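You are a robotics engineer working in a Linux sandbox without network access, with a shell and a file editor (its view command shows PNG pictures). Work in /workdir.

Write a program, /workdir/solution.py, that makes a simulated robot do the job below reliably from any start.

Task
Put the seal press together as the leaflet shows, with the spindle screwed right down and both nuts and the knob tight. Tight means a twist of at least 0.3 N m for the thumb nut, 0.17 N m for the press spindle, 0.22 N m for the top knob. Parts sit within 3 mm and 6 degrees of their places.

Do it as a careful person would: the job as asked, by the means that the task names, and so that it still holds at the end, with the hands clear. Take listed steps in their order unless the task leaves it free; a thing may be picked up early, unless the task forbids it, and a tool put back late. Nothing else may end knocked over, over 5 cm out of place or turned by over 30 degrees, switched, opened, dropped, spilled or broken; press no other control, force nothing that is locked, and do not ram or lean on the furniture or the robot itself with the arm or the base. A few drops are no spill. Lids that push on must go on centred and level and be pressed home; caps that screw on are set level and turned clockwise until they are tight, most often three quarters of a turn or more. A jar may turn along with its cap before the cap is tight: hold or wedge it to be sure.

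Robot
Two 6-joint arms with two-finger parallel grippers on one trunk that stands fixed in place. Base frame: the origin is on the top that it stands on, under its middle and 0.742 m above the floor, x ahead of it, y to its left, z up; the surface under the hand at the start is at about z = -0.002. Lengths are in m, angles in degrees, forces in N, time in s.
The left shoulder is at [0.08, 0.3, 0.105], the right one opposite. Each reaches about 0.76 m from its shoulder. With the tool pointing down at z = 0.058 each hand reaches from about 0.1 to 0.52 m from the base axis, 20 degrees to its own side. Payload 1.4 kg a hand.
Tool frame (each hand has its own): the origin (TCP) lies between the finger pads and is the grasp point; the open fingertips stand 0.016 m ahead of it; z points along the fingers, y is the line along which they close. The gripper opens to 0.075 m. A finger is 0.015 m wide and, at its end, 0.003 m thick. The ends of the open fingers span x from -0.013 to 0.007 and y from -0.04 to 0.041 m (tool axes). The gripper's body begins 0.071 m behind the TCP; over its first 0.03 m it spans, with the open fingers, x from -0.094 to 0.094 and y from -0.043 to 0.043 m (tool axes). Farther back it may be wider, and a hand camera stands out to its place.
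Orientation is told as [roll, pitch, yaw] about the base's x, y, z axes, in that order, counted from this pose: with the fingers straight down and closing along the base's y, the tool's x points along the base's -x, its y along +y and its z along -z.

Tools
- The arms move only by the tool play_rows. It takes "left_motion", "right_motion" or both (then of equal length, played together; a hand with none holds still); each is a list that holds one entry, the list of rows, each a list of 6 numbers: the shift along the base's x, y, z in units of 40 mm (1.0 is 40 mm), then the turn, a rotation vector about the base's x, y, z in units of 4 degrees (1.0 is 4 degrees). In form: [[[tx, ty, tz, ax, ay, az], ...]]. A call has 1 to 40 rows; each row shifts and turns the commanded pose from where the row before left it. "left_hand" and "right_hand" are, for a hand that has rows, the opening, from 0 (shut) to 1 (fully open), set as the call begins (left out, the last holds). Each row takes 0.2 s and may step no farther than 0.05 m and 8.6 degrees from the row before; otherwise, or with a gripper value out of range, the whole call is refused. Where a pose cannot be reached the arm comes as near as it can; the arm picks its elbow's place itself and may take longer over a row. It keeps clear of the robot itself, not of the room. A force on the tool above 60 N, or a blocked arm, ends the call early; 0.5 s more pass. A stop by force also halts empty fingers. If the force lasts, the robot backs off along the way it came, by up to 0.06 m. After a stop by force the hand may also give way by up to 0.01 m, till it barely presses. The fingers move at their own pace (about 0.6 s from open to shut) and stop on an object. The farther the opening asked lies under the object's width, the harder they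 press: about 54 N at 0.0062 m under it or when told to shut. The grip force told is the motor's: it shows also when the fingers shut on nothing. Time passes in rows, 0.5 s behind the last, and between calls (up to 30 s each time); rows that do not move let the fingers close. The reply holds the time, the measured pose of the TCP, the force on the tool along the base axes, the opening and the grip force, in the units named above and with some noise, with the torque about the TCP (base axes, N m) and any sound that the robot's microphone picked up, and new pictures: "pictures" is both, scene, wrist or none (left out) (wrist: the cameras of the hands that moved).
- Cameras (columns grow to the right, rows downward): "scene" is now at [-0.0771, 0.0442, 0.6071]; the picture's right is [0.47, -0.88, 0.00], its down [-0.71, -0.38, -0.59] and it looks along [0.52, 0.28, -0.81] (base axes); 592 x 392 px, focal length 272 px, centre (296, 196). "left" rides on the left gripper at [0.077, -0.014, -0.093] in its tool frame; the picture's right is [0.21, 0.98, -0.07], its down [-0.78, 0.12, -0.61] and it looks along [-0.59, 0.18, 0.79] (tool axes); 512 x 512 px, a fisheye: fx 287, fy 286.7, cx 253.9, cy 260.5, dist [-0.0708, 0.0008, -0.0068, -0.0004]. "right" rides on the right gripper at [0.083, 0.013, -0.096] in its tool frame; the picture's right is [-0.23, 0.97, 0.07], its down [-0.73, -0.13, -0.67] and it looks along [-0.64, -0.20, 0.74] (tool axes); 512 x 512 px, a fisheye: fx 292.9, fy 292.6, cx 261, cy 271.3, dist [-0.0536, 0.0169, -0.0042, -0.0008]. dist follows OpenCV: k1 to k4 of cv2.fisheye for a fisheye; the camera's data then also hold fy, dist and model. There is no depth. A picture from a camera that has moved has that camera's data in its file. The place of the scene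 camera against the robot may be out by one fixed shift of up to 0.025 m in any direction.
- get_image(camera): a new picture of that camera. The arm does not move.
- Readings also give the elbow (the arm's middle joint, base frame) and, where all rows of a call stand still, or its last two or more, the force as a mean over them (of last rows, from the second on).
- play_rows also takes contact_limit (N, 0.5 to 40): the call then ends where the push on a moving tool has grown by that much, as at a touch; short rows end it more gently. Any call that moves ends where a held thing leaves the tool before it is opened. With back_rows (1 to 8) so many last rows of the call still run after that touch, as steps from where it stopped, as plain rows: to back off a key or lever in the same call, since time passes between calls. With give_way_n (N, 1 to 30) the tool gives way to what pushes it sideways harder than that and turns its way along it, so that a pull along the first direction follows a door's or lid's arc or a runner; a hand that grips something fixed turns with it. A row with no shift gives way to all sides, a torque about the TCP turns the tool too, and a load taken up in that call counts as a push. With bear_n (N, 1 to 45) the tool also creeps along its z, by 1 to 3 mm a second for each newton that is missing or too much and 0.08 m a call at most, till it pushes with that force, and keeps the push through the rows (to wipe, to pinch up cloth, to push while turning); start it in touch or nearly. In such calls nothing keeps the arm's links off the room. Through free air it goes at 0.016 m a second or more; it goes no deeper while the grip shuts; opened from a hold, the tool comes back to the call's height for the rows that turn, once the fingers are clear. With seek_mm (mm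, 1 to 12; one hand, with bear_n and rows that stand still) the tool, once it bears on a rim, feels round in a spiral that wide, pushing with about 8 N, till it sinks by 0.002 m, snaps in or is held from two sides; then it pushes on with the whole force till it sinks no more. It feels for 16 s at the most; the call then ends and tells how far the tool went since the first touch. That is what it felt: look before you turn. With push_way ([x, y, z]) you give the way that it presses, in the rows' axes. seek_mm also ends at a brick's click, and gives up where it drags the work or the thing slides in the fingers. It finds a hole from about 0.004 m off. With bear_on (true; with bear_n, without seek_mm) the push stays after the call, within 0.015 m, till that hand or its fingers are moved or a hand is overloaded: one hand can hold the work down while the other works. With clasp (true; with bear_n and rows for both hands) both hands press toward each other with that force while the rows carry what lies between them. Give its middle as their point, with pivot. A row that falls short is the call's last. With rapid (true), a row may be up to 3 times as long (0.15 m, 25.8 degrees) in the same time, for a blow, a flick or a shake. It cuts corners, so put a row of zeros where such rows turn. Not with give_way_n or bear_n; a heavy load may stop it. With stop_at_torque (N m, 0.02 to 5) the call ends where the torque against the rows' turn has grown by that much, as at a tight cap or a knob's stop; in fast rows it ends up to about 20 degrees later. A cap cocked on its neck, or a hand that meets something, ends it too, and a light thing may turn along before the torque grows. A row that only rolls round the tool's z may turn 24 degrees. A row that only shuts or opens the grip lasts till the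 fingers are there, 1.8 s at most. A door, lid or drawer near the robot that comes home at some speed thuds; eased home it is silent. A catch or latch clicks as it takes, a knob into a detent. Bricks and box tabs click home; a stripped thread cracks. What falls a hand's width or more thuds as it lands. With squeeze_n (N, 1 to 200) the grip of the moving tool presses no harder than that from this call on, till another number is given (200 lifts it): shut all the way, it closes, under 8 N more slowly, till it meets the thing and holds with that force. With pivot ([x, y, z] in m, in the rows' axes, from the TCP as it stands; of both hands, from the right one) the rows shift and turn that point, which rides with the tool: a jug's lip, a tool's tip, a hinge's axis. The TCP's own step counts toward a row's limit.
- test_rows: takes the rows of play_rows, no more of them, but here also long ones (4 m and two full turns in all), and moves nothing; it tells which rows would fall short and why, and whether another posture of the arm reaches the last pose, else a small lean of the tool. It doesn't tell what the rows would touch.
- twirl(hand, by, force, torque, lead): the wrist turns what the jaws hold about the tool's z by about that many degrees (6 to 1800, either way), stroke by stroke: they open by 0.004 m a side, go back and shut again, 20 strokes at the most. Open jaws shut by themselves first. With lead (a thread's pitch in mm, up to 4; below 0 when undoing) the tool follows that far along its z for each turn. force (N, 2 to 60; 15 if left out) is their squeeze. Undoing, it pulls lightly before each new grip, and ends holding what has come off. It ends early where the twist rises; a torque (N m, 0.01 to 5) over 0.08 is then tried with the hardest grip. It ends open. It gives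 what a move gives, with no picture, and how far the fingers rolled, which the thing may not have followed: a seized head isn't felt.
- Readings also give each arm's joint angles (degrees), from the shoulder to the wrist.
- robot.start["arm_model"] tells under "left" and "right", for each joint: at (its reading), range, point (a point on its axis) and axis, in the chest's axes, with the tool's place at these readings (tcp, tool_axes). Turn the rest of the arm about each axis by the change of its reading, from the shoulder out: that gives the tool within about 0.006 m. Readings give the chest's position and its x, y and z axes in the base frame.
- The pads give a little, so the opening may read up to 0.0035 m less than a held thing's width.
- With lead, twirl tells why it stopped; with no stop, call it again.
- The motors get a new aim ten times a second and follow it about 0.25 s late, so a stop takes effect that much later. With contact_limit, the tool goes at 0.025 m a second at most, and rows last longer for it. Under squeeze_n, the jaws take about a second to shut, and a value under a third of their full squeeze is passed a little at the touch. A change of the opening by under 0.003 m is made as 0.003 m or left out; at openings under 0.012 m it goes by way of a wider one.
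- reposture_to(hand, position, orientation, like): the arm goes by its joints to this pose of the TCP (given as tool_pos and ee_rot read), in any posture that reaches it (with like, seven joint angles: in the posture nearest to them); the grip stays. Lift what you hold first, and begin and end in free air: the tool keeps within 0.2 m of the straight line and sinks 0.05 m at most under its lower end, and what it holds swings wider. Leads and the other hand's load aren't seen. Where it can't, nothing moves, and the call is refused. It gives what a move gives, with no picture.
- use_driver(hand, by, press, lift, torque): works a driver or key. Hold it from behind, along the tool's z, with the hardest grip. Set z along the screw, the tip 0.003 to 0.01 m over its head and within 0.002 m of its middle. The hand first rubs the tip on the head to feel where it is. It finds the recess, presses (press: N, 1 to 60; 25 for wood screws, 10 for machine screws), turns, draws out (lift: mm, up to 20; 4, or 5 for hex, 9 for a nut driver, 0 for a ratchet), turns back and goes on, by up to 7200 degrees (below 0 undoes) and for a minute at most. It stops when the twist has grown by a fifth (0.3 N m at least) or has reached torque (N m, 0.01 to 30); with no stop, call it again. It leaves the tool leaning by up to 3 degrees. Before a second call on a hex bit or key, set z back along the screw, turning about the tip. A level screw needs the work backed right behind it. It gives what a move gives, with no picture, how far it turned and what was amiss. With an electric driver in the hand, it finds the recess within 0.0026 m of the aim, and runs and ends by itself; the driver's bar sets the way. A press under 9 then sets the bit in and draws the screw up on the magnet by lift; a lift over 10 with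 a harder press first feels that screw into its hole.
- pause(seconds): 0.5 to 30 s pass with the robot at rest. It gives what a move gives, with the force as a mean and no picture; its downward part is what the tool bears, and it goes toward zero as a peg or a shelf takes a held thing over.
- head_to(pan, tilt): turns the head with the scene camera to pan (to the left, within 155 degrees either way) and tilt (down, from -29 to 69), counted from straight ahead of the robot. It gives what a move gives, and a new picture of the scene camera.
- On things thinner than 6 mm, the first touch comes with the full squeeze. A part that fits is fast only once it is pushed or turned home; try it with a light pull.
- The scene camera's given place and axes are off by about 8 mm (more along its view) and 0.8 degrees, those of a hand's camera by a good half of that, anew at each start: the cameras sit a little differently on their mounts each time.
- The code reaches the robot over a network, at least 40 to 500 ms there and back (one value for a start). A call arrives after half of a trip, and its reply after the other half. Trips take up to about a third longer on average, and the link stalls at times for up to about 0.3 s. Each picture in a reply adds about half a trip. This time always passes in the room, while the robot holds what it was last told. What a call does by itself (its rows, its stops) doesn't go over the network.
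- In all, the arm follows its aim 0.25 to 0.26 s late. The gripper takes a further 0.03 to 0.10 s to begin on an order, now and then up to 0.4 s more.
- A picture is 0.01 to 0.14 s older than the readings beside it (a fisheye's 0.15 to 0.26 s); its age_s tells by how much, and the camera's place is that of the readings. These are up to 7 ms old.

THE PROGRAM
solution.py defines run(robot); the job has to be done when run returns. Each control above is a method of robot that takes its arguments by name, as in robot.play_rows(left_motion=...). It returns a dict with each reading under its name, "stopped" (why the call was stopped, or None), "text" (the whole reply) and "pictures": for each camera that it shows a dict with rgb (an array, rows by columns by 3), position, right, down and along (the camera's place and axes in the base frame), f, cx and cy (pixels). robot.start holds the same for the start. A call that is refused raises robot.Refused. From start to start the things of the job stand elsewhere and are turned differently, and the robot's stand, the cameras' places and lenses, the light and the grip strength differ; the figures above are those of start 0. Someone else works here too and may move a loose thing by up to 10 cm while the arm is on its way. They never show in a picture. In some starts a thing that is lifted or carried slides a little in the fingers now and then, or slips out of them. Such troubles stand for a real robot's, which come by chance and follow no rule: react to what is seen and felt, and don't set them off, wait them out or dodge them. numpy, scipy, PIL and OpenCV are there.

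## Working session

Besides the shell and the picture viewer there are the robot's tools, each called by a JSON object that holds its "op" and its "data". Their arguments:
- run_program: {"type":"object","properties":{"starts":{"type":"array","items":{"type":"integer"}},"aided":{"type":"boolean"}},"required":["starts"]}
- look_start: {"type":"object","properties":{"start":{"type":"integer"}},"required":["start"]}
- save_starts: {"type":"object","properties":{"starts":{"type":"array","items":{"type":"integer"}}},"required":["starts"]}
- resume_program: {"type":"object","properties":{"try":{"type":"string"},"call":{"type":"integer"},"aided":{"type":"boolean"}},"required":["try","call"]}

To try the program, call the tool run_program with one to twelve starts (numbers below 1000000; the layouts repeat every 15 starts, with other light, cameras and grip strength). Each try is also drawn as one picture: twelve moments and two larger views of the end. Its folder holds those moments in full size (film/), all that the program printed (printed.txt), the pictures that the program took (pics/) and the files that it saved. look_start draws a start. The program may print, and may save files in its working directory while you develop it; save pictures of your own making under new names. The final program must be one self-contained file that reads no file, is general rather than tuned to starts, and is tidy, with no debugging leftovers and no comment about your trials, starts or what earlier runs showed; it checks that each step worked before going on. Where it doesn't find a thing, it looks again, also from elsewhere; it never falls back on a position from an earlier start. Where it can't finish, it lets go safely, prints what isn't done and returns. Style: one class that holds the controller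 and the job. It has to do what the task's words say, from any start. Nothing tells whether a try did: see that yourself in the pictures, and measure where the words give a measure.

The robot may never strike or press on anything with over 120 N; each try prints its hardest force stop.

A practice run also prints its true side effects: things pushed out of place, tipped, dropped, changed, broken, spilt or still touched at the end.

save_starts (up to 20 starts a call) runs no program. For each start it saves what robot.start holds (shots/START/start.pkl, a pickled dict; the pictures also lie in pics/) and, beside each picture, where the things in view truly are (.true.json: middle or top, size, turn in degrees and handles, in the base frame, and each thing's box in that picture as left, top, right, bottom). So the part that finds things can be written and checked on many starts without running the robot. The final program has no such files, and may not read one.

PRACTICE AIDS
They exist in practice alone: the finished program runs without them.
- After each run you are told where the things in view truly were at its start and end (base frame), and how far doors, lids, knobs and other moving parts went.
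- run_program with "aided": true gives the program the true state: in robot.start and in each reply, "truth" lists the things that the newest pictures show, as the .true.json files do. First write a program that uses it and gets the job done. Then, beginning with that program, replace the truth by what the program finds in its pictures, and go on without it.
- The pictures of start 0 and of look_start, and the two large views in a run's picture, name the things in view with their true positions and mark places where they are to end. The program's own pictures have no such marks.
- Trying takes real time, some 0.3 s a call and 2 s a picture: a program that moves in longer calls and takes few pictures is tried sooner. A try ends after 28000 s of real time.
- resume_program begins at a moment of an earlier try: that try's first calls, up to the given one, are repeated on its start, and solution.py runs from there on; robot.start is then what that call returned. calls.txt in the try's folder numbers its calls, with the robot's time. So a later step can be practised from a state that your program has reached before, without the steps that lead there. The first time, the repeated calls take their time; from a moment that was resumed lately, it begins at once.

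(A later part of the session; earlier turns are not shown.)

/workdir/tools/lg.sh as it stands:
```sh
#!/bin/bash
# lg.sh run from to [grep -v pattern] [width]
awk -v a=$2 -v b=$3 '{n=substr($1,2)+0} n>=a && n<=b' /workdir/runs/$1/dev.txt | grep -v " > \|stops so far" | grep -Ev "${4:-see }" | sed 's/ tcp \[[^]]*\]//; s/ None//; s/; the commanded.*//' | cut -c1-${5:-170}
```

```bash
cd /workdir && tools/lg.sh 020_start42 0 275 "see |hover|let_go|pass_gate|seize|height_on" 160 | sed 's/ M \[[^]]*\]//; s/ part .*yaw [-0-9.]* \[/ [/' | head -70
```

```text
[0 256s] resumed /workdir/runs/019_start42/mark_0191_recovered.pkl 0.0004358898943540512
[0 256s] === MARK plate cpu 0 wall 0
[0 256s] k 0.9851 table [-2.04] base [359.41 -210.11 -2.74] 129.85
[0 256s] right off [0.12 -0.59 0. -2.52 1.14 0.66] shift [-3.41 -3.94 1.62] give [0.03 0.14 0.15 0.81] play [-0. -0.05 0.01 -0.05 0. -0.04] mount [1.73 -3.96 4.
[8 273s]   not found ['plate']
[10 281s]   not found ['plate']
[12 290s]   FOUND plate True face 180 sc 0.73 col 0.57 len 167 chi 0 [518. -137. 12.] err [4.2 2. 1.7] true [0.514 -0.139 0.013] yaw -67.0 tilt 180
[14 295s]   FOUND plate True face 180 sc 0.94 col 0.72 len 716 chi 1 [517. -137. 12.] err [3.3 2.1 1.6] true [0.514 -0.139 0.013] yaw -67.0 tilt 180
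[14 295s]  < locate w 74.6 F [-3.3 -1.9 0.0] [0.514 -0.139 0.013] yaw -67.0 tilt 180
[14 295s]  < staging (left,[5.7 0. 9.1],[359.5 14.9 31.4]) w 74.6 F [-3.3 -1.9 0.0] [0.514 -0.139 0.013] yaw -67.0 tilt 180
[17 312s]  fingers 0.68 4 [-3.22 3.28 -5.59 -0.23 -0.08 -0. ]
[19 318s]  fingers 0.66 0 [-3.4 3.26 -5.72 -0.25 -0.02 -0.05]
[21 322s]  fingers 0.65 0 [-3.42 3.42 -5.82 -0.17 -0.01 -0.03]
[23 326s]  fingers 0.65 0 [-3.39 3.39 -5.83 -0.18 -0.02 -0.03]
[25 330s]  fingers 0.63 0 [-3.29 3.34 -5.88 -0.2 -0.05 -0.03]
[38 350s]  < take w 40.8 F [7.5 -6.5 -4.5] [0.502 -0.119 0.029] yaw -67.0 tilt 177
[49 363s]  < put_down w 52.8 F [0.0 -0.6 -4.0]
[52 371s]   FOUND plate True face 180 sc 0.94 col 0.91 len 859 chi 1 [365. 13. 13.] err [3.8 -0. 3.4] true [0.361 0.013 0.013] yaw -60.0 tilt 180
[52 371s]  < locate w 74.6 F [-3.2 -2.7 -1.0] [0.361 0.013 0.013] yaw -60.0 tilt 180
[52 371s]  < staging (right,[-0. 0. 8.7],[184.8 40. 32.]) w 74.6 F [-3.2 -2.7 -1.0] [0.361 0.013 0.013] yaw -60.0 tilt 180
[65 398s]  < take w 41.0 F [3.2 3.1 -4.0] [0.361 0.014 0.045] yaw -60.0 tilt 180
[71 410s]  < put_down w 53.0 F [1.4 1.5 -1.9]
[73 412s]   FOUND plate True face 180 sc 0.95 col 0.81 len 829 chi 5 [184. 36. 15.] err [1.9 -0.6 5.2] true [0.182 0.037 0.013] yaw -121.0 tilt 180
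[73 412s]  < locate w 75.0 F [-1.5 -4.7 -2.0] [0.182 0.037 0.013] yaw -121.0 tilt 180
[103 458s]  < turn_over w 49.3 F [1.3 -0.2 -2.8] [0.122 -0.062 0.013] yaw -122.0 tilt 180
[105 461s]   not found ['bridge' 'plate']
[107 473s]   not found ['bridge' 'plate']
[109 486s]   FOUND bridge True face 0 sc 0.91 col 0.76 len 239 chi 0 [173. -107. 9.] err [3.4 -1.6 2.7] true [0.17 -0.105 0.007] yaw -142.0 tilt 0
[109 486s]   FOUND plate True face 180 sc 0.84 col 0.75 len 234 chi 0 [126. -64. 12.] err [3.9 -1.5 2.3] true [0.122 -0.062 0.013] yaw -122.0 tilt 180
[111 492s]   FOUND plate True face 180 sc 0.95 col 0.82 len 743 chi 4 [125. -63. 15.] err [3. -1.3 5.2] true [0.122 -0.062 0.013] yaw -122.0 tilt 180
[111 492s]  < locate w 75.0 F [-0.2 -2.3 -0.1] [0.122 -0.062 0.013] yaw -122.0 tilt 180
[111 492s]  < staging (right,[-0. 0. 8.7],[185. 39.7 32.2]) w 75.0 F [-0.2 -2.3 -0.1] [0.122 -0.062 0.013] yaw -122.0 tilt 180
[124 517s]  < take w 41.0 F [-0.7 -0.5 -6.4] [0.123 -0.059 0.047] yaw -122.0 tilt 180
[130 525s]  < put_down w 53.0 F [-0.6 0.6 -2.1]
[132 527s]   FOUND plate True face 180 sc 0.95 col 0.81 len 819 chi 7 [183. 38. 16.] err [2.3 -2.1 6.2] true [0.181 0.04 0.013] yaw -121.0 tilt 180
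[132 527s]  < locate w 75.0 F [0.9 1.0 -2.4] [0.181 0.04 0.013] yaw -121.0 tilt 180
[162 574s]  < turn_over w 49.3 F [2.4 0.7 -2.8] [0.123 -0.061 0.013] yaw -122.0 tilt 180
[164 577s]   not found ['plate']
[166 586s]   not found ['plate']
[168 596s]   FOUND plate True face 180 sc 0.86 col 0.80 len 233 chi 0 [127. -64. 13.] err [3.9 -3.2 2.6] true [0.123 -0.061 0.013] yaw -122.0 tilt 180
[170 601s]   FOUND plate True face 180 sc 0.95 col 0.82 len 740 chi 3 [126. -64. 15.] err [2.6 -2.6 5.2] true [0.123 -0.061 0.013] yaw -122.0 tilt 180
[170 601s]  < locate w 75.0 F [-0.6 -3.5 -1.2] [0.123 -0.061 0.013] yaw -122.0 tilt 180
[170 601s]  < staging (right,[-0. 0. 8.7],[185. 39.4 32.4]) w 75.0 F [-0.6 -3.5 -1.2] [0.123 -0.061 0.013] yaw -122.0 tilt 180
[183 626s]  < take w 41.0 F [0.4 -0.6 -6.8] [0.123 -0.059 0.047] yaw -122.0 tilt 180
[184 628s]   STOPPED play_rows stopped in row 6 (right hand): the held thing left the tool
[184 628s] !!! TROUBLE the right arm stopped in row 6 (right hand): the held thing left the tool
[190 634s] === MARK recovered cpu 115 wall 405
[192 636s]   FOUND plate True face 180 sc 0.92 col 0.56 len 796 chi 6 [147. 5. 16.] err [2. -1.8 6.2] true [0.145 0.007 0.013] yaw -116.0 tilt 180
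[194 648s]   FOUND plate True face 180 sc 0.94 col 0.77 len 811 chi 6 [147. 5. 16.] err [2.3 -2.1 6.2] true [0.145 0.007 0.013] yaw -116.0 tilt 180
[194 648s]  < locate w 75.0 F [1.1 4.1 1.5] [0.145 0.007 0.013] yaw -116.0 tilt 180
[222 694s] !!! TROUBLE the right arm met something @ step>fetch>turn_over>glide
[222 694s] === MARK recovered cpu 134 wall 475
[224 698s]   not found ['plate']
[226 706s]   not found ['plate']
[228 717s]   FOUND plate True face 0 sc 0.89 col 0.80 len 204 chi 1 [122. -86. 19.] err [4.5 -3.9 2.6] true [0.118 -0.082 0.013] yaw 29.0 tilt 0
[230 723s]   FOUND plate True face 0 sc 0.97 col 0.77 len 696 chi 1 [121. -84. 20.] err [3.3 -1.5 3.8] true [0.118 -0.082 0.013] yaw 29.0 tilt 0
[230 723s]  < locate w 75.0 F [-1.4 -3.0 -1.1] [0.118 -0.082 0.013] yaw 29.0 tilt 0
[241 744s]  < take w 41.2 F [-0.6 -0.3 -4.9] [0.12 -0.081 0.047] yaw 29.0 tilt 1
[241 744s] < fetch w 41.2 F [-0.6 -0.3 -4.9] [0.12 -0.081 0.047] yaw 29.0 tilt 1
[243 750s] < bring [0. 0. 41.3] w 41.2 F [-1.2 0.2 -3.6] [0.353 -0.216 0.12] yaw -52.0 tilt 
[271 778s]  < push_home w 41.2 F [1.9 1.0 5.2] [0.355 -0.21 0.055] yaw -51.0 tilt 1
[273 780s] < set_on w 53.2 F [0.8 0.9 -1.5] [0.355 -0.21 0.055] yaw -51.0 tilt 0
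[275 784s] === MARK bridge cpu 159 wall 587
[275 784s] k 0.9838 table [-0.94] base [360.14 -210.63 -1.64] 129.57
[275 784s] left off [1.05 1.53 -1.19 4.95 0.69 -0.46] shift [15.09 -7.74 -1.43] give [-0.01 -0.03 0.91 1.61] play [0. 0.02 0. -0.04 0.02 0.02] mount [-2.98 3.76
[275 784s] right off [0.24 -0.35 0.67 -2.26 0.89 1.16] shift [-2.84 -5.14 1.87] give [0.03 -0.07 0.14 0.46] play [-0.02 -0.03 0.02 -0.02 0.01 -0. ] mount [1.58 
[275 784s] Traceback (most recent call last):
  File "solution.py", line 1974, in run
    job.work()
    ~~~~~~~~^^
```

```bash
cd /workdir && ls && cat tools/opt.py && wc -l src/*.py && cat build.sh
```

```text
build.sh
pics
runs
shots
solution.py
src
start0
tmp
tools
OPT.update(trace="locate fetch take seize put_down shove turn_over staging drag bring set_on set_right hover pass_gate push_home start_thread is_fast screw_down tighten height_on_seat let_go")
OPT.update(steps=4)
   126 src/10_geometry.py
    83 src/20_shapes.py
   127 src/30_fit.py
    75 src/35_detect.py
   109 src/40_arm.py
    39 src/45_parts.py
   372 src/50_core.py
   201 src/60_find.py
   649 src/70_job.py
  1781 total
#!/bin/bash
# build.sh [final]
cd /workdir
cat src/*.py > tmp/final.py
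cat tmp/final.py tools/dev.py > tools/sol.py
if [ "$1" = final ]; then cp tmp/final.py solution.py; else cp tools/sol.py solution.py; fi
cd tools && python3 -c "import sol"
```

```bash
cd /workdir && cat src/70_job.py | head -420
```

```text
    # ------------------------------------------------------------ choosing a grasp

    def grasp(self, kind, spins, tilts):
        """Poses of the tool on a part, in the part's axes. They come from its top, from its side or from its foot."""
        end = np.sign(np.cos(tilts)) * (np.abs(np.cos(tilts)) > np.cos(STEEPEST))
        height = PARTS[kind].grip * self.mm + 0.002 * np.abs(np.sin(2 * tilts)) * end - 0.003 * (end < 0)
        return shift(z=height) @ turn(Z, spins) @ turn(Y, -tilts) @ DOWN @ shift(z=-0.005 - 0.003 * np.abs(end))

    def grasps(self, kind, place):
        """The grasps that come from above on a part at that place, with level jaws, and their tilts against its axis."""
        up = place[2, :3]
        spins = heading(up) + np.arange(24) * 15 * DEG if kind in ROUND else (0, np.pi)
        spins, tilts = np.array(list(product(spins, np.arange(-24, 24) * 7.5 * DEG))).T
        grasps = self.grasp(kind, spins, tilts)
        if kind in HEIGHTS and abs(up[1]) > 0.7:
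            grasps = shift(z=HEIGHTS[kind] / 2 * self.mm) @ turn(X, -np.sign(up[1]) * np.pi / 2) @ shift(z=0.005 - MIDDLES[kind]) @ grasps
            tilts = np.full(len(tilts), np.pi / 2)
        good = (grasps[:, :3, 2] @ up < -np.cos(STEEPEST)) & (np.abs(grasps[:, :3, 1] @ up) < (0.2 if kind in ROUND else 0.72))
        return grasps[good], tilts[good]

    def span(self, thing, grasp):
        """How far apart the fingers are in that grasp."""
        return (HEIGHTS[thing.kind] if thing.kind in HEIGHTS and abs(grasp[2, 1]) > 0.7 else PARTS[thing.kind].width) * self.mm

    def rate(self, arm, tools, lifts, width, *spared):
        """A cost for each pose at which to grip or let go, coming from that far off."""
        low, high = self.posture(arm, tools), self.posture(arm, pose(position=lifts) @ tools)
        slack = np.minimum(joint_room(low), joint_room(high))
        cost = np.where(slack > 0, np.abs(low[:, 5]) + np.maximum(4 - slack / DEG, 0) / 2, np.inf)
        good = np.flatnonzero(slack > 0)
        if len(good):
            *obstacles, table = self.obstacles(arm, *spared)
            room = room_between(*self.body(arm, [*low[good], *high[good]], width), obstacles).reshape(2, -1).min(0)
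            cost[good] += np.where(room > 0, np.maximum(0.012 - room, 0) / 0.003, np.inf)
            points, radii = self.body(arm, low[good], width)
            cost[good] += np.where(room_between(points, radii + np.minimum(radii - 0.0025, 0.008), [table]) > 0, 0, np.inf)
        return cost

    def lifts(self, kind, places, grasps):
        """The way by which the hand comes and goes: along the fingers, but straight up from the spindle's block."""
        standing = (places[..., 2, 2:3] > 0.7) & (kind == "spindle")
        return np.where(standing, 0.04 * Z, 0.035 * unit(0.5 * Z - (places @ grasps)[..., :3, 2]))

    def rate_grasps(self, arm, thing, places, grasps):
        width = PARTS[thing.kind].width * self.mm + 0.014
        return self.rate(arm, places @ grasps, self.lifts(thing.kind, places, grasps), width, thing)

    def seats(self, kind, x):
        """The poses, in the base's axes, in which a part may go home."""
        centre, spins = [x * self.mm, 0], np.arange(24) * 15 * DEG if kind in ROUND else np.array([0, np.pi])
        for host in self.things:
            if host.fitted and host.kind == HOSTS.get(kind):
                place = inverse(self.place(self.base)) @ self.place(host)
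                centre, spins = carry(place, Z * 0.04)[:2], spins + wrap(heading(place[:, 0]), np.pi / 2)
        return shift(*centre, PARTS[kind].seat * self.mm) @ turn(Z, spins)

    def nearest_seat(self, thing, x):
        seats = self.seats(thing.kind, x)
        return seats[norm(gap(self.spot(thing), seats)[:, 3:]).argmin()]

    def rate_seats(self, thing, seats, grasp):
        arm, part, tools = self.worker, PARTS[thing.kind], self.place(self.base) @ seats @ grasp
        cost = self.rate(arm, tools, Z * ((part.gates[0] - part.seat) * self.mm + 0.01), part.width * self.mm + 0.01, thing)
        if thing.kind in CAPS:
            return np.max([np.roll(cost, step) for step in range(9)], 0)
        return cost + 12 * norm((seats @ grasp @ arm.lens)[:, :2, 3])

    def choose_grasp(self, thing, place, x):
        """The best grasp by which the working arm can take a part at that place and also fit it, if there is one."""
        grasps, tilts = self.grasps(thing.kind, place)
        cost = self.rate_grasps(self.worker, thing, place, grasps) + np.where(np.abs(tilts) < 70 * DEG, np.abs(tilts) / (8 * DEG), np.inf)
        seats, best, least = self.seats(thing.kind, x), None, np.inf
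        while cost.min(initial=np.inf) < least:
            index = cost.argmin()
            total = cost[index] + self.rate_seats(thing, seats, grasps[index]).min()
            if total < least:
                best, least = grasps[index], total
            cost[tilts == tilts[index]] = np.inf
        return best

    # ------------------------------------------------------------ taking a part

    def reach_for(self, arm, thing, grasp):
        """Brings the open fingers round a part, by sight."""
        part, lift = PARTS[thing.kind], self.lifts(thing.kind, self.place(thing), grasp)
        self.travel(arm, self.nearest_posture(arm, shift(*lift) @ self.place(thing) @ grasp), part.width * self.mm + 0.014)
        for share in (0.9, 0.6, 0.6):
            self.settle(arm, shift(*share * lift) @ self.place(thing) @ grasp, -unit(lift))
            self.expect(thing, self.place(thing), (2, 2, 1, 0.3, 0.3, 1))
            if not self.sight(thing, self.look(arm)):
                raise RuntimeError(f"the {thing.kind} is not where it was")
            if share < 0.9 and norm(np.cross(unit(lift), (self.tool(arm) - self.place(thing) @ grasp)[:3, 3])) < 0.003:
                break
        self.close_in(arm, self.place(thing) @ grasp)
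        if (self.tool(arm) - self.place(thing) @ grasp)[2, 3] > 0.005:
            raise RuntimeError(f"the fingers met something at the {thing.kind}")

    def seize(self, arm, thing, grasp):
        self.reach_for(arm, thing, grasp)
        self.grip(arm, 0, PARTS[thing.kind].squeeze)
        hold, planned, pivot = inverse(self.tool(arm)) @ self.place(thing), inverse(grasp), carry(grasp, 0.008 * Z)
        rotation = (turn(Y, gap(grasp, inverse(hold))[4] * -1) @ planned)[:3, :3]
        arm.held = thing
        self.expect(thing, self.tool(arm) @ pose(rotation, carry(hold, pivot) * [1, 0, 1] - rotation @ pivot), np.zeros(6))
        self.check_grip(arm)

    def take(self, arm, thing, grasp):
        self.seize(arm, thing, grasp)
        self.move_by(arm, self.lifts(thing.kind, self.place(thing), grasp))
        self.sight_load(arm, self.look(arm))

    def holds(self, arm, thing):
        return abs(arm.width + 0.0012 - self.span(thing, inverse(self.place(thing)) @ self.tool(arm))) < 0.004

    def check_grip(self, arm):
        if not self.holds(arm, arm.held):
            raise RuntimeError(f"the {arm.held.kind} is not in the fingers")

    def sight_load(self, arm, picture):
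        """Finds how the part sits in the fingers, also if it has slid."""
        self.check_grip(arm)
        for spread in ((0.7, 0.7, 0.7, 0.5, 0.5 if arm.held.kind in ROUND else 1.5, 0.5), (4, 1, 4, 1, 5, 1)):
            self.expect(arm.held, self.place(arm.held), spread)
            if self.sight(arm.held, picture) is not False:
                return
        raise RuntimeError(f"the {arm.held.kind} sits badly in the fingers")

    def let_go(self, arm, fitted, lift=0.04):
        thing, place = arm.held, self.place(arm.held)
        self.grip(arm, arm.width + 0.012)
        arm.held, thing.fitted = None, fitted
        self.expect(thing, place, (1.5, 1.5, 1.5, 1, 1, 1))
        self.move_by(arm, lift * Z)

    # ------------------------------------------------------------ getting a part to where it can be taken

    def rim(self, thing):
        return np.vstack([part.points[::8] for part in SHAPES[thing.kind]]) * self.size

    def room_for(self, arm, thing, places):
        """How far a part at each of these places would be from everything else on the table."""
        return room_between(carry(np.array(places), self.rim(thing)), 0, self.obstacles(arm, thing)[:-1])

    def free_places(self, arm, thing, face):
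        """Places near the base where an arm might lay a part down on that face, the handiest first."""
        spins, *spots = np.array(list(product(np.arange(0, 360, 30) * DEG, *[np.arange(-0.3, 0.31, 0.025)] * 2))).T
        places = self.resting(thing.kind, face, self.middle(self.base) + np.c_[(*spots, 0 * spins)], spins)
        working, own = (norm(places[:, :2, 3] - side.foot[:2]) for side in (self.worker, arm))
        good = (np.hypot(*spots) < 0.32) & (np.abs(working - 0.33) < 0.14) & (own < 0.52) & (places[:, 0, 3] > 0.08)
        room = self.room_for(arm, thing, places[good])
        cost = np.abs(working - 0.33)[good] + 0.3 * norm(places[good, :3, 3] - self.middle(thing)) - 10 * room
        return places[good][np.argsort(np.where(room > 0.012, cost, np.inf))[:min(np.count_nonzero(room > 0.012), 200)]]

    @staticmethod
    def release(places, grasp):
        """Where to let go of a part for it to come to rest at these places: a little askew, if the hand leans too far."""
        tools = places @ grasp
        lean = np.arctan2(tools[..., 2, 0], -tools[..., 2, 2])
        return shift(z=0.003) @ tools @ turn(Y, np.clip(np.clip(lean, -39 * DEG, 39 * DEG) - lean, -14 * DEG, 14 * DEG)) @ inverse(grasp)

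    def places_for(self, arm, thing, places, grasp):
        """Those of the places at which that grasp can let go from above, the best first."""
        places = places @ turn(Z, -heading(grasp[:, 2]) * (thing.kind in ROUND))
        places = places[(self.release(places, grasp) @ grasp)[:, 2, 2] < -np.cos(STEEPEST)]
        cost = self.rate_grasps(arm, thing, self.release(places, grasp), grasp) + np.arange(len(places)) / 50
        return places[np.argsort(cost)[:np.isfinite(cost).sum()]]

    def put_down(self, arm, place):
        thing = arm.held
        spot = inverse(self.place(self.base)) @ self.release(place, self.hold(arm))
        self.travel(arm, self.nearest_posture(arm, self.hand_for(arm, shift(z=0.025) @ spot)))
        self.hover(arm, shift(z=0.006) @ spot, 0.005, 0)
        self.sink(arm, spot[2, 3] - 0.011)
        self.let_go(arm, False)
        self.expect(thing, place, (4, 4, 1, 1, 1, 4))

    def staging(self, thing, x):
        """An arm, a grasp and a place on the table that bring a part nearer to being taken for fitting, if there are any."""
        def fits(goal):
            return self.choose_grasp(thing, goal, x) is not None

        def stands_up(goal):
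            holds, leans = self.grasps(thing.kind, goal)
            return self.rate_grasps(self.worker, thing, goal, holds[np.abs(leans) < 55 * DEG]).min() < 2
        place = self.place(thing)
        grasps, tilts = self.grasps(thing.kind, place)
        quarters = 1 - round(place[2, 2])
        aims = [(0, fits), (90, stands_up), (90, lambda goal: True)][:1 + quarters]
        if thing.kind == "spindle":
            aims = [(90, fits)]
        elif quarters and thing.kind not in ROUND:
            aims = [(FACES[thing.kind][min(quarters, len(FACES[thing.kind]) - 1)], lambda goal: self.turning(thing, goal))]
        for (face, serves), arm in product(aims, (self.worker, self.other(self.worker))):
            cost = self.rate_grasps(arm, thing, place, grasps) + np.arccos(-0.999 * (place @ grasps)[:, 2, 2]) / (15 * DEG)
            cost[np.abs(np.abs(tilts) - face * DEG) > 55 * DEG] = np.inf
            places = self.free_places(arm, thing, face)
            for index in np.argsort(cost)[:min(np.isfinite(cost).sum(), 8)]:
                for goal in filter(serves, self.places_for(arm, thing, places, grasps[index])[:30 if face else 6]):
                    return arm, grasps[index], goal
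        return None

    def turning(self, thing, place):
        """How the working arm can get a long part from its side or its back onto its foot, if there is room for it: poses
        of the tool for a light grip, in which the part swivels, and then for a firm one."""
        arm, kind, options = self.worker, thing.kind, []
        if kind in ROUND or place[2, 2] > 0.5 or abs(place[2, 0]) > 0.12:
            return None
        if place[2, 2] > -0.5:  # tilted over its lower edge
            edge = shift(y=-np.sign(place[2, 1]) * PARTS[kind].width / 2 * self.mm)
            places = place @ edge @ turn(X, -np.sign(place[2, 1]) * np.linspace(0, np.arccos(place[2, 2]) - 37 * DEG, 6)) @ inverse(edge)
            options = [(places[:1] @ grasp, places @ grasp, places) for grasp in self.grasps(kind, place)[0]]
        else:  # raised by one end, swung through and laid down end over end
            middle, arc = carry(place, Z * MIDDLES[kind] * self.size), np.linspace(0, np.pi / 2, 7)
            rest = self.mean[self.table_slot][0] + MIDDLES[kind] * self.size + 0.003 - middle[2]
            along, up = np.r_[66, 66, 78 - 144 * np.sin(arc)] * self.mm, np.r_[0, 0.125, rest + 0.148 * np.cos(arc)]
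            for end, spin, lean in product((0, np.pi), (0, np.pi), np.arange(-22, 78, 11)):
                frame = shift(*middle) @ turn(Z, heading(place[:, 0]) + end)
                leans = np.clip(np.r_[lean, lean, [lean - 55] * 7], -30 - 250 * up, 30 + 250 * up) * DEG
                tools = frame @ shift(along, 0, up) @ turn(Y, leans) @ turn(Z, spin) @ DOWN @ shift(z=-0.008)
                places = frame @ shift(along, 0, up)[2:] @ turn(Y, np.minimum(np.pi / 2 - arc, 55 * DEG)) @ shift(0.066, 0, -MIDDLES[kind])
                options.append((tools[:2], tools[2:], places))
        light, firm, places = map(np.array, zip(*options))
        tools = np.concatenate([light, firm], 1)
        cost = self.rate(arm, np.vstack(tools), 0.005 * Z, self.span(thing, inverse(place) @ tools[0, 0]) + 0.004, thing)
        cost = cost.reshape(len(tools), -1).max(1) + self.rate_grasps(arm, thing, place, inverse(place) @ tools[:, 0]) + 3 * tools[:, 0, 2, 2]
        for index in np.argsort(cost)[:np.isfinite(cost).sum()]:
            if self.room_for(arm, thing, places[index]).min() > 0:
                return light[index], firm[index]
        return None

    def turn_over(self, thing, legs):
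        arm = self.worker
        self.reach_for(arm, thing, inverse(self.place(thing)) @ legs[0][0])
        aside = shift(*(self.tool(arm) - legs[0][0])[:2, 3])
        for squeeze, tools in zip((6, 25), legs):
            self.grip(arm, 0, squeeze)
            self.glide(arm, spread_rows([arm.aim, *(self.nearest_posture(arm, tool) for tool in aside @ tools)], 0.3), rows=3)
        self.grip(arm, arm.width + 0.008)
        self.move_by(arm, -0.035 * self.tool(arm)[:3, 2])
        self.lose(thing, self.place(thing))

    def drag(self, thing):
        """Draws a long part that lies far off nearer by one of its ends, and tells whether that could be done."""
        arm, place = self.arm_for(self.middle(thing)), self.place(thing)
        tools = np.vstack([shift(z=0.003) @ place @ shift(end * self.mm) @ self.grasps(thing.kind, place)[0] for end in ENDS[thing.kind]])
        way = (arm.foot - self.middle(thing)) * [1, 1, 0]
        pull, opening = 0.06 * unit(way), PARTS[thing.kind].width * self.mm + 0.02
        cost = self.rate(arm, tools, 0.04 * Z, opening, thing) + self.rate(arm, tools, pull, opening, thing) + 5 * tools[:, 2, 2]
        if norm(way) < 0.5 or np.isinf(cost.min()) or self.room_for(arm, thing, [shift(*pull) @ place])[0] < 0:
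            return False
        tool = tools[cost.argmin()]
        self.travel(arm, self.posture(arm, shift(z=0.04) @ tool), opening)
        self.close_in(arm, tool)
        self.grip(arm, 0, 15)
        self.close_in(arm, shift(*pull) @ tool)
        self.grip(arm, opening)
        self.move_by(arm, 0.04 * Z)
        return True

    def shoves(self, arm, thing):
        """Points at which to push a part and how far, those first that make it easiest to take."""
        place, options = self.place(thing), []
        level = shift(*self.middle(thing)) @ turn(Z, heading(place[:, 0]))
        grasps = self.grasps(thing.kind, place)[0]
        grasps = grasps[::5] if len(grasps) > 100 else grasps
        if thing.kind in ROUND:
            levers = [(0, way) for way in (self.place(self.base) @ turn(Z, np.arange(12) * 30 * DEG))[:, :3, 0]]
        else:
            levers = [(end, side * level[:3, axis]) for end, axis in ((-1, 1), (1, 1), (0, 1), (0, 0)) for side in (-1, 1)]
        for (end, way), length in product(levers, (0.04, 0.1 if thing.kind in ROUND else 0.06)):
            steps = np.linspace(0, length, 6) / (1 + abs(end))
            swings = steps * end * (way @ level[:3, 1]) / 0.045
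            places = pose(position=steps[:, None] * way) @ level @ turn(Z, swings) @ inverse(level) @ place
            room = self.room_for(arm, thing, places)
            if room.min() > min(room[0], 0.003) - 0.003:
                ease = min(self.rate_grasps(arm, thing, places[-1], grasps).min(), 10)
                reaches = norm((places[-1] @ grasps @ inverse(HAND))[:, :2, 3] - arm.foot[:2])
                strain = 60 * max(reaches.min() - 0.38, 0.3 - reaches.mean(), 0)
                point = self.middle(thing) + 0.045 * end * place[:3, 0]
                rear = ((carry(place, self.rim(thing)) - point) @ way).min()
                options.append((ease + strain + 20 * length, point + rear * way, length * way))
        return [option[1:] for option in sorted(options, key=lambda option: option[0])]

    def shove(self, thing):
        """Pushes a part over the table, with the fingers as a fork, to where it is easier to take."""
        veers, tilts, rolls, backs, heights = np.array(list(product(
            np.array([-120, -60, -25, 0, 25, 60, 120]) * DEG, np.array([8, 22, 35, 45, 55]) * DEG, np.arange(4) * np.pi / 2,
            (0.012, 0.02, 0.03, 0.045), (0.009, 0.02)[:1 + (self.middle(thing)[2] > 0.019)]))).T
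        for arm in sorted(self.arms, key=lambda arm: arm is not self.arm_for(self.middle(thing))):
            for point, push in self.shoves(arm, thing):
                tips, leans = point - backs[:, None] * unit(push), heading(point - arm.foot) + veers
                tools = (shift(*tips[:, :2].T, self.mean[self.table_slot][0] + heights) @ turn(Z, leans) @ turn(Y, -tilts)
                         @ turn(Z, heading(push) + rolls - leans) @ DOWN @ shift(z=-0.014))
                pushes = push + backs[:, None] * unit(push)
                cost = self.rate(arm, tools, 0.045 * Z, FORK) + 3 * tilts + 2 * np.abs(np.sin(rolls)) + 100 * heights + 30 * backs
                for share in (0.5, 1):
                    good = np.isfinite(cost)
                    cost[good] += self.rate(arm, tools[good], share * pushes[good], FORK, thing) if good.any() else 0
                if np.isfinite(cost).any():
                    tool, push = tools[cost.argmin()], pushes[cost.argmin()]
                    self.travel(arm, self.posture(arm, shift(z=0.045) @ tool), FORK)
                    self.close_in(arm, tool)
                    self.close_in(arm, shift(*push) @ tool)
                    return self.move_by(arm, 0.045 * Z)
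        raise RuntimeError(f"the {thing.kind} is out of reach")

    def fetch(self, thing, x):
        """Takes a part into the working hand so that it can be fitted."""
        for _ in range(8):
            self.locate(thing)
            grasp = self.choose_grasp(thing, self.place(thing), x)
            if grasp is not None:
                return self.take(self.worker, thing, grasp)
            if legs := self.turning(thing, self.place(thing)):
                self.turn_over(thing, legs)
            elif move := self.staging(thing, x):
                arm, grasp, goal = move
                self.train(arm)
                self.sight_all(self.view(arm, self.middle(thing), 0.09))
                self.take(arm, thing, grasp)
                self.put_down(arm, goal)
            elif thing.kind in ROUND or not self.drag(thing):
                self.shove(thing)
        raise RuntimeError(f"the {thing.kind} can't be taken")

    # ------------------------------------------------------------ fitting a part

    def hold(self, arm):
        """The pose of the tool in the axes of what it holds."""
        return inverse(self.place(arm.held)) @ self.tool(arm)

    def hand_for(self, arm, spot):
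        """The pose of the tool that puts what it holds at a pose given in the base's axes."""
        return self.place(self.base) @ spot @ self.hold(arm)

    def spot(self, thing):
        return inverse(self.place(self.base)) @ self.place(thing)

    def inspect(self, arm):
        picture = self.look(arm)
        self.sight_load(arm, picture)
        self.sight_all(picture, 0.22)

    def hover(self, arm, spot, tolerance, looks):
        """Brings the held part to a pose given in the base's axes."""
        for attempt in range(looks + 2):
            self.settle(arm, self.hand_for(arm, spot))
            if attempt < looks:
                self.inspect(arm)
            miss = gap(spot, self.spot(arm.held))
            if norm(miss[:2]) + (0 if arm.held.kind in ROUND else 0.03 * abs(miss[5])) < tolerance * (1 + attempt / 4):
                break
        arm.friction = self.reply[arm.hand + "_force"][2]

    def push(self, arm):
        """How hard the hand presses down, beyond what it read in free air."""
        return self.reply[arm.hand + "_force"][2] - arm.friction

    def lower(self, arm, height, stride=0.08):
        """Aims the held part straight at a height over the base's foot, and tells how far it stays above that."""
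        aim = self.tool(arm, arm.aim)
        lead = aim[2, 3] - self.tool(arm)[2, 3]
        self.follow(arm, self.line(arm, shift(z=height - self.spot(arm.held)[2, 3] - lead) @ aim, stride))
        self.check_grip(arm)
        return self.spot(arm.held)[2, 3] - height

    def sink(self, arm, goal, step=0.002):
        """Lowers the held part step by step to a height, and tells whether nothing held it up."""
        start = self.spot(arm.held)[2, 3]
        heights = np.linspace(start, goal, max(int((start - goal) / step), 0) + 2)[1:]
        return all(self.lower(arm, height, 25 * step) < 0.003 and self.push(arm) < 6 for height in heights)

    def stir(self, arm, twist):
        """Moves the held part round in a small circle and to and fro about its axis."""
        phase = np.linspace(0, 2 * np.pi, 10)[1:]
        size = np.r_[np.ones(8), 0] * 0.8 * MM
        centre = shift(*self.middle(arm.held))
        moves = shift(size * np.cos(phase), size * np.sin(phase)) @ centre @ turn(Z, twist * np.sin(phase)) @ inverse(centre)
        self.follow(arm, self.posture(arm, moves @ self.tool(arm, arm.aim)))

    def pass_gate(self, arm, seat, gate):
        """Gets the held part past a rim at that height, by light taps round where the cameras show it.
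        Gives the seat as it was felt."""
        for attempt, offset in enumerate(SEARCH):
            self.hover(arm, shift(*offset, gate + 0.004 - seat[2, 3]) @ seat, 0.7 * MM, (2, 1, 0, 0)[attempt % 4])
            self.sink(arm, gate - 0.005)
            if self.spot(arm.held)[2, 3] > gate - 0.003:
                self.stir(arm, 8 * DEG if arm.held.kind == "fly arm" else DEG)
                self.sink(arm, gate - 0.005)
            if self.spot(arm.held)[2, 3] < gate - 0.003:
                return shift(*offset) @ seat
            self.lower(arm, gate + 0.004)
            arm.aim = arm.joints
        raise RuntimeError(f"the {arm.held.kind} does not go on")

    def push_home(self, arm, seat):
        """Lowers the held part as far as it goes. Where it binds, it is stirred and centred anew in turn."""
        for attempt in range(7):
            if self.sink(arm, seat[2, 3] + 0.003, 0.005):
                self.sink(arm, seat[2, 3] - 0.005)
            height = (self.spot(arm.held) - seat)[2, 3]
            if height < 0.002 + attempt * 0.4 * MM:
                return
            if attempt % 2:
                self.hover(arm, shift(z=height + 0.002) @ seat, 0.7 * MM, 1)
            else:
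                self.stir(arm, DEG)

    def bring(self, thing, x):
        """Carries the held part over its seat, and gives that seat."""
        arm, part, seats = self.worker, PARTS[thing.kind], self.seats(thing.kind, x)
        seat = seats[self.rate_seats(thing, seats, self.hold(arm)).argmin()]
        above = shift(z=(part.gates[0] - part.seat) * self.mm + 0.012) @ seat
        self.travel(arm, self.nearest_posture(arm, self.hand_for(arm, above)))
        self.inspect(arm)
        return seat

    def set_on(self, thing, seat):
        """Threads the held part on from where it is, and lets go of it."""
```

```bash
cd /workdir && cat src/70_job.py | sed -n 420,650p
```

```text
        """Threads the held part on from where it is, and lets go of it."""
        arm = self.worker
        gates = [gate * self.mm for gate in PARTS[thing.kind].gates if gate * self.mm < self.spot(thing)[2, 3] + 0.003]
        if thing.kind in CAPS:
            self.start_thread(arm, seat, PARTS[thing.kind].gates[0] * self.mm)
        else:
            for gate in gates:
                seat = self.pass_gate(arm, seat, gate)
            self.push_home(arm, shift(z=SPINDLE_THREAD * self.mm * (thing.kind == "spindle")) @ seat)
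        self.let_go(arm, True, 0.03)

    def set_right(self, thing, x):
        """Takes hold again of a part that has stuck on its way home."""
        grasp = self.choose_grasp(thing, self.place(thing), x)
        if grasp is None:
            raise RuntimeError(f"the {thing.kind} does not sit home")
        self.seize(self.worker, thing, grasp)
        self.inspect(self.worker)
        self.set_on(thing, self.nearest_seat(thing, x))

    # ------------------------------------------------------------ screwing

    def arc(self, arm, thing, tool, angles):
        """Postures that turn a pose of the tool about a part's axis, and follow its thread."""
        centre = shift(*self.place(thing)[:3, 3])
        lead = shift(z=angles * PARTS[thing.kind].pitch * MM / (2 * np.pi))
        return self.posture(arm, lead @ centre @ turn(Z, angles) @ inverse(centre) @ tool)

    def sweep(self, arm, thing, tool):
        """The angles, falling, through which that pose of the tool can be turned about a part."""
        angles = np.arange(48, -49, -1) * 5 * DEG
        postures = self.arc(arm, thing, tool, angles)
        room = room_between(*self.body(arm, postures, PARTS[thing.kind].width * self.mm + 0.012), self.obstacles(arm, thing))
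        bad = (joint_room(postures) < DEG) | (room < 0.001) | (norm(np.gradient(postures, axis=0)) > 15 * DEG)
        run = np.cumsum(bad)
        return angles[(run == run[48]) & ~bad & ~bad[48]]

    def stroke(self, arm, thing, tool, angles, stride=1.7, **options):
        return self.follow(arm, spread_rows([arm.aim, *self.arc(arm, thing, tool, angles)], stride), rapid=True, **options)

    def is_fast(self, arm):
        """Pulls lightly on the held part, which comes up if it is loose."""
        rest = self.spot(arm.held)[2, 3]
        for lift in np.arange(1, 11, 1.5) * MM:
            if self.lower(arm, rest + lift) < -0.005 or self.push(arm) < -12:
                self.lower(arm, rest)
                return True
        return False

    def start_thread(self, arm, seat, gate):
        """Sets the held part on its thread and turns it till a light pull shows that it has caught."""
        thing = arm.held
        for offset in SEARCH[:5]:
            self.hover(arm, shift(*offset, gate + 0.004 - seat[2, 3]) @ seat, 0.7 * MM, 2)
            self.sink(arm, seat[2, 3])
            tool = self.tool(arm, arm.aim)
            angles = self.sweep(arm, thing, tool)
            angles = np.r_[0, angles[angles < 0]]
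            self.stroke(arm, thing, tool, angles, 1, stop_at_torque=0.25)
            if self.is_fast(arm):
                return
            self.stroke(arm, thing, shift(z=0.012) @ tool, angles[::-1])
            arm.aim = arm.joints
        raise RuntimeError(f"the {thing.kind} does not catch its thread")

    def screw_down(self, thing, x):
        """Turns a part that sits on its thread, stroke by stroke, till it is tight."""
        arm, part, seat = self.worker, PARTS[thing.kind], self.place(self.base) @ self.seats(thing.kind, x)[0]
        self.expect(thing, shift(z=0.014) @ seat, np.zeros(6))
        upright = shift(*seat[:3, 3]) @ turn(Z, heading(seat[:3, 3] - arm.foot))
        spins, tilts = np.array(list(product((0, -70, 70), (0, 6, 12, 18, 24, 30)))).T * DEG
        options = [(tool, self.sweep(arm, thing, tool), tilt) for tool, tilt in zip(upright @ self.grasp(thing.kind, spins, tilts), tilts)]
        tool, angles, _ = max(options, key=lambda option: len(option[1]) - option[2] / (2 * DEG))
        if len(angles) < 4:
            raise RuntimeError(f"there is no room to turn the {thing.kind}")
        opening, now, drags, tight = part.width * self.mm + 0.012, 0, [0.05], False
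        self.travel(arm, self.nearest_posture(arm, tool @ shift(z=-0.04)), opening)
        self.settle(arm, tool @ shift(z=-0.025), tool[:3, 2])
        self.close_in(arm, tool)
        for _ in range(int(9 * 2 * np.pi / np.ptp(angles))):
            self.stroke(arm, thing, tool, angles[angles >= now][::-1])
            arm.aim = arm.joints
            self.grip(arm, 0, 25)
            if not self.holds(arm, thing):
                self.lose(thing, seat @ shift(y=0.03))
                raise RuntimeError(f"the {thing.kind} is not on its thread")
            start = heading(self.tool(arm)[:, 1])
            free = self.stroke(arm, thing, shift(z=-MM) @ tool, angles, stop_at_torque=0.2)
            drags += [self.twist(arm)] * free
            self.grip(arm, opening)
            now = angles[0] - max(wrap(start - heading(self.tool(arm)[:, 1]) - 3) + 3, 0)
            if not free:
                now, tight = self.tighten(thing, tool, now, angles, np.median(drags) + part.twist)
            if tight:
                return self.move_by(arm, -0.035 * self.tool(arm)[:3, 2])
        raise RuntimeError(f"the {thing.kind} does not get tight")

    def twist(self, arm):
        return self.reply[arm.hand + "_ft_torque"][2]

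    def tighten(self, thing, tool, now, angles, needed):
        """Turns on in small steps with the hardest grip, till the twist is well over what is needed or the pads slip.
        Tells the angle reached and whether the part is tight."""
        arm, start, twists = self.worker, min(angles[0], angles.mean() + 25 * DEG), []
        self.stroke(arm, thing, tool, np.linspace(now, start, 12))
        arm.aim = arm.joints
        self.grip(arm, 0)
        for now in angles[angles < start][:14]:
            self.follow(arm, self.arc(arm, thing, tool, np.array([now])))
            twists.append(self.twist(arm) - needed)
            if np.count_nonzero(np.array(twists) > 0.25) > 1 or twists[-1] > 0.4:
                break
        self.grip(arm, arm.width + 0.013)
        return now, max(twists) > 0.08

    def find_square(self):
        """Learns how the square of the spindle has come to stand."""
        spindle, vote = self.kit[KIT.index("spindle")], 0
        for roll in (-60, -20, 20, 60):
            picture = self.view(self.worker, self.middle(spindle), 0.05, roll * DEG, 15 * DEG)
            self.sight_all(picture)
            vote += square_vote(picture, rescaled(inverse(self.camera(picture)) @ self.place(spindle), 1 / self.size))
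        self.expect(spindle, self.place(spindle) @ turn(Z, np.angle(vote) / 4), (0.3, 0.3, 0.5, 0.2, 0.2, 0))

    # ------------------------------------------------------------ the job

    def lose(self, thing, place):
        """A part may have fallen from that place: it is to be looked for down there."""
        thing.fitted, thing.found, thing.fallen = False, False, True
        self.expect(thing, shift(z=self.mean[self.table_slot][0] - place[2, 3]) @ place, np.zeros(6))

    def suppose(self, thing, seat, height):
        self.expect(thing, self.place(self.base) @ shift(z=height) @ seat, (1, 1, 2, 1, 1, 1.5))

    def sight_on_seat(self, thing, seat, picture):
        """Looks for a part's outline and paint at every height over its seat, and tells whether it is there."""
        part, paint, likeness = PARTS[thing.kind], SHAPES[thing.kind][0].paint, {}
        maps, probes = paint_maps(picture, self.unexplained(picture)[1], 120), {paint: top_points(SHAPES[thing.kind], 0.2, 48)[paint]}
        for height in np.arange(0, part.gates[0] - part.seat + 3, 4) * self.mm:
            self.suppose(thing, seat, height)
            fit = self.trace(thing, picture)
            if fit and fit.score > 0.55 and paint_shares(picture, maps, probes, fit.frame[None]) > 0.2:
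                likeness[height] = fit.score + 0.05 * (height == 0)
        self.suppose(thing, seat, max(likeness, key=likeness.get, default=0))
        return bool(likeness and self.sight(thing, picture))

    def height_on_seat(self, thing, x):
        """How far above its seat the cameras show a part to sit, or None if it isn't on there."""
        if thing.rest is None:
            self.lose(thing, self.place(self.base) @ self.seats(thing.kind, x)[0])
        seat, heights = self.nearest_seat(thing, x), []
        *aside, height = (self.spot(thing) - seat)[:3, 3]
        if norm(aside) > 0.02:
            return None
        thing.fitted = thing.found = True
        for roll in (0, 60, -60):
            self.suppose(thing, seat, max(height, 0, *heights))
            picture = self.view(self.worker, self.middle(thing), 0.05, roll * DEG, 15 * DEG)
            self.sight(self.base, picture)
            if self.sight_on_seat(thing, seat, picture):
                heights.append((self.spot(thing) - seat)[2, 3])
                if heights[-1] < HOME_WITHIN:
                    return heights[-1]
        if not heights:
            return self.lose(thing, self.place(self.base) @ seat @ shift(y=0.03))
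        self.suppose(thing, seat, np.median(heights))
        return np.median(heights)

    def recover(self):
        """Frees the hands after any trouble: lays down what they hold, and lifts them."""
        for arm in self.arms:
            thing, arm.aim = arm.held, arm.joints
            if thing and arm.width > 0.008:
                with suppress(RuntimeError):
                    spot, grasp = self.spot(thing), self.hold(arm)
                    self.close_in(arm, shift(z=max(0.12 * self.size * (norm(spot[:2, 3]) < 0.08) - spot[2, 3], 0.02)) @ self.tool(arm))
                    for face in FACES[thing.kind]:
                        for place in self.places_for(arm, thing, self.free_places(arm, thing, face), grasp)[:1] if arm.held else ():
                            self.put_down(arm, place)
            if arm.held:
                place, arm.held = self.place(thing), None
                self.lose(thing, place)
            if thing and not thing.found or self.clearance(arm, [arm.joints], self.obstacles(arm))[0] < 0.015:
                with suppress(RuntimeError):
                    self.grip(arm, arm.width + 0.012)
                    self.close_in(arm, shift(z=0.04) @ self.tool(arm))

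    def step(self, kind, x):
        """Fits one part. Each round begins with a look at its seat, and does what is still missing."""
        thing = min((thing for thing in self.kit if thing.kind == kind and not thing.fitted),
                    key=lambda thing: 1 if thing.rest is None else norm(self.middle(thing) - self.middle(self.base)))
        loose = bool(PARTS[kind].pitch)
        for _ in range(14):
            try:
                height = self.height_on_seat(thing, x)
                if height is None:
                    if kind == "fly arm":
                        self.find_square()
                    loose = bool(PARTS[kind].pitch)
                    self.fetch(thing, x)
                    self.set_on(thing, self.bring(thing, x))
                elif height < HOME_WITHIN and not loose:
                    return
                elif PARTS[kind].pitch:
                    self.screw_down(thing, x)
                    loose = False
                else:
                    self.set_right(thing, x)
            except RuntimeError as trouble:
                print(f"Trouble: {trouble}.")
                self.recover()
        raise RuntimeError(f"the {kind} could not be fitted")

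    def work(self):
        try:
            if self.worker is None:
                self.survey()
            for step in STEPS[len(self.done):]:
                self.step(*step)
                self.done.append(step)
            print("The seal press is put together.")
        except RuntimeError as trouble:
            print(f"Stopped: {trouble}. Not fitted:", ", ".join(kind for kind, _ in STEPS[len(self.done):]))
        for arm in self.arms:
            with suppress(RuntimeError):
                self.park(arm)


def run(robot):
    SealPress(robot).work()
```

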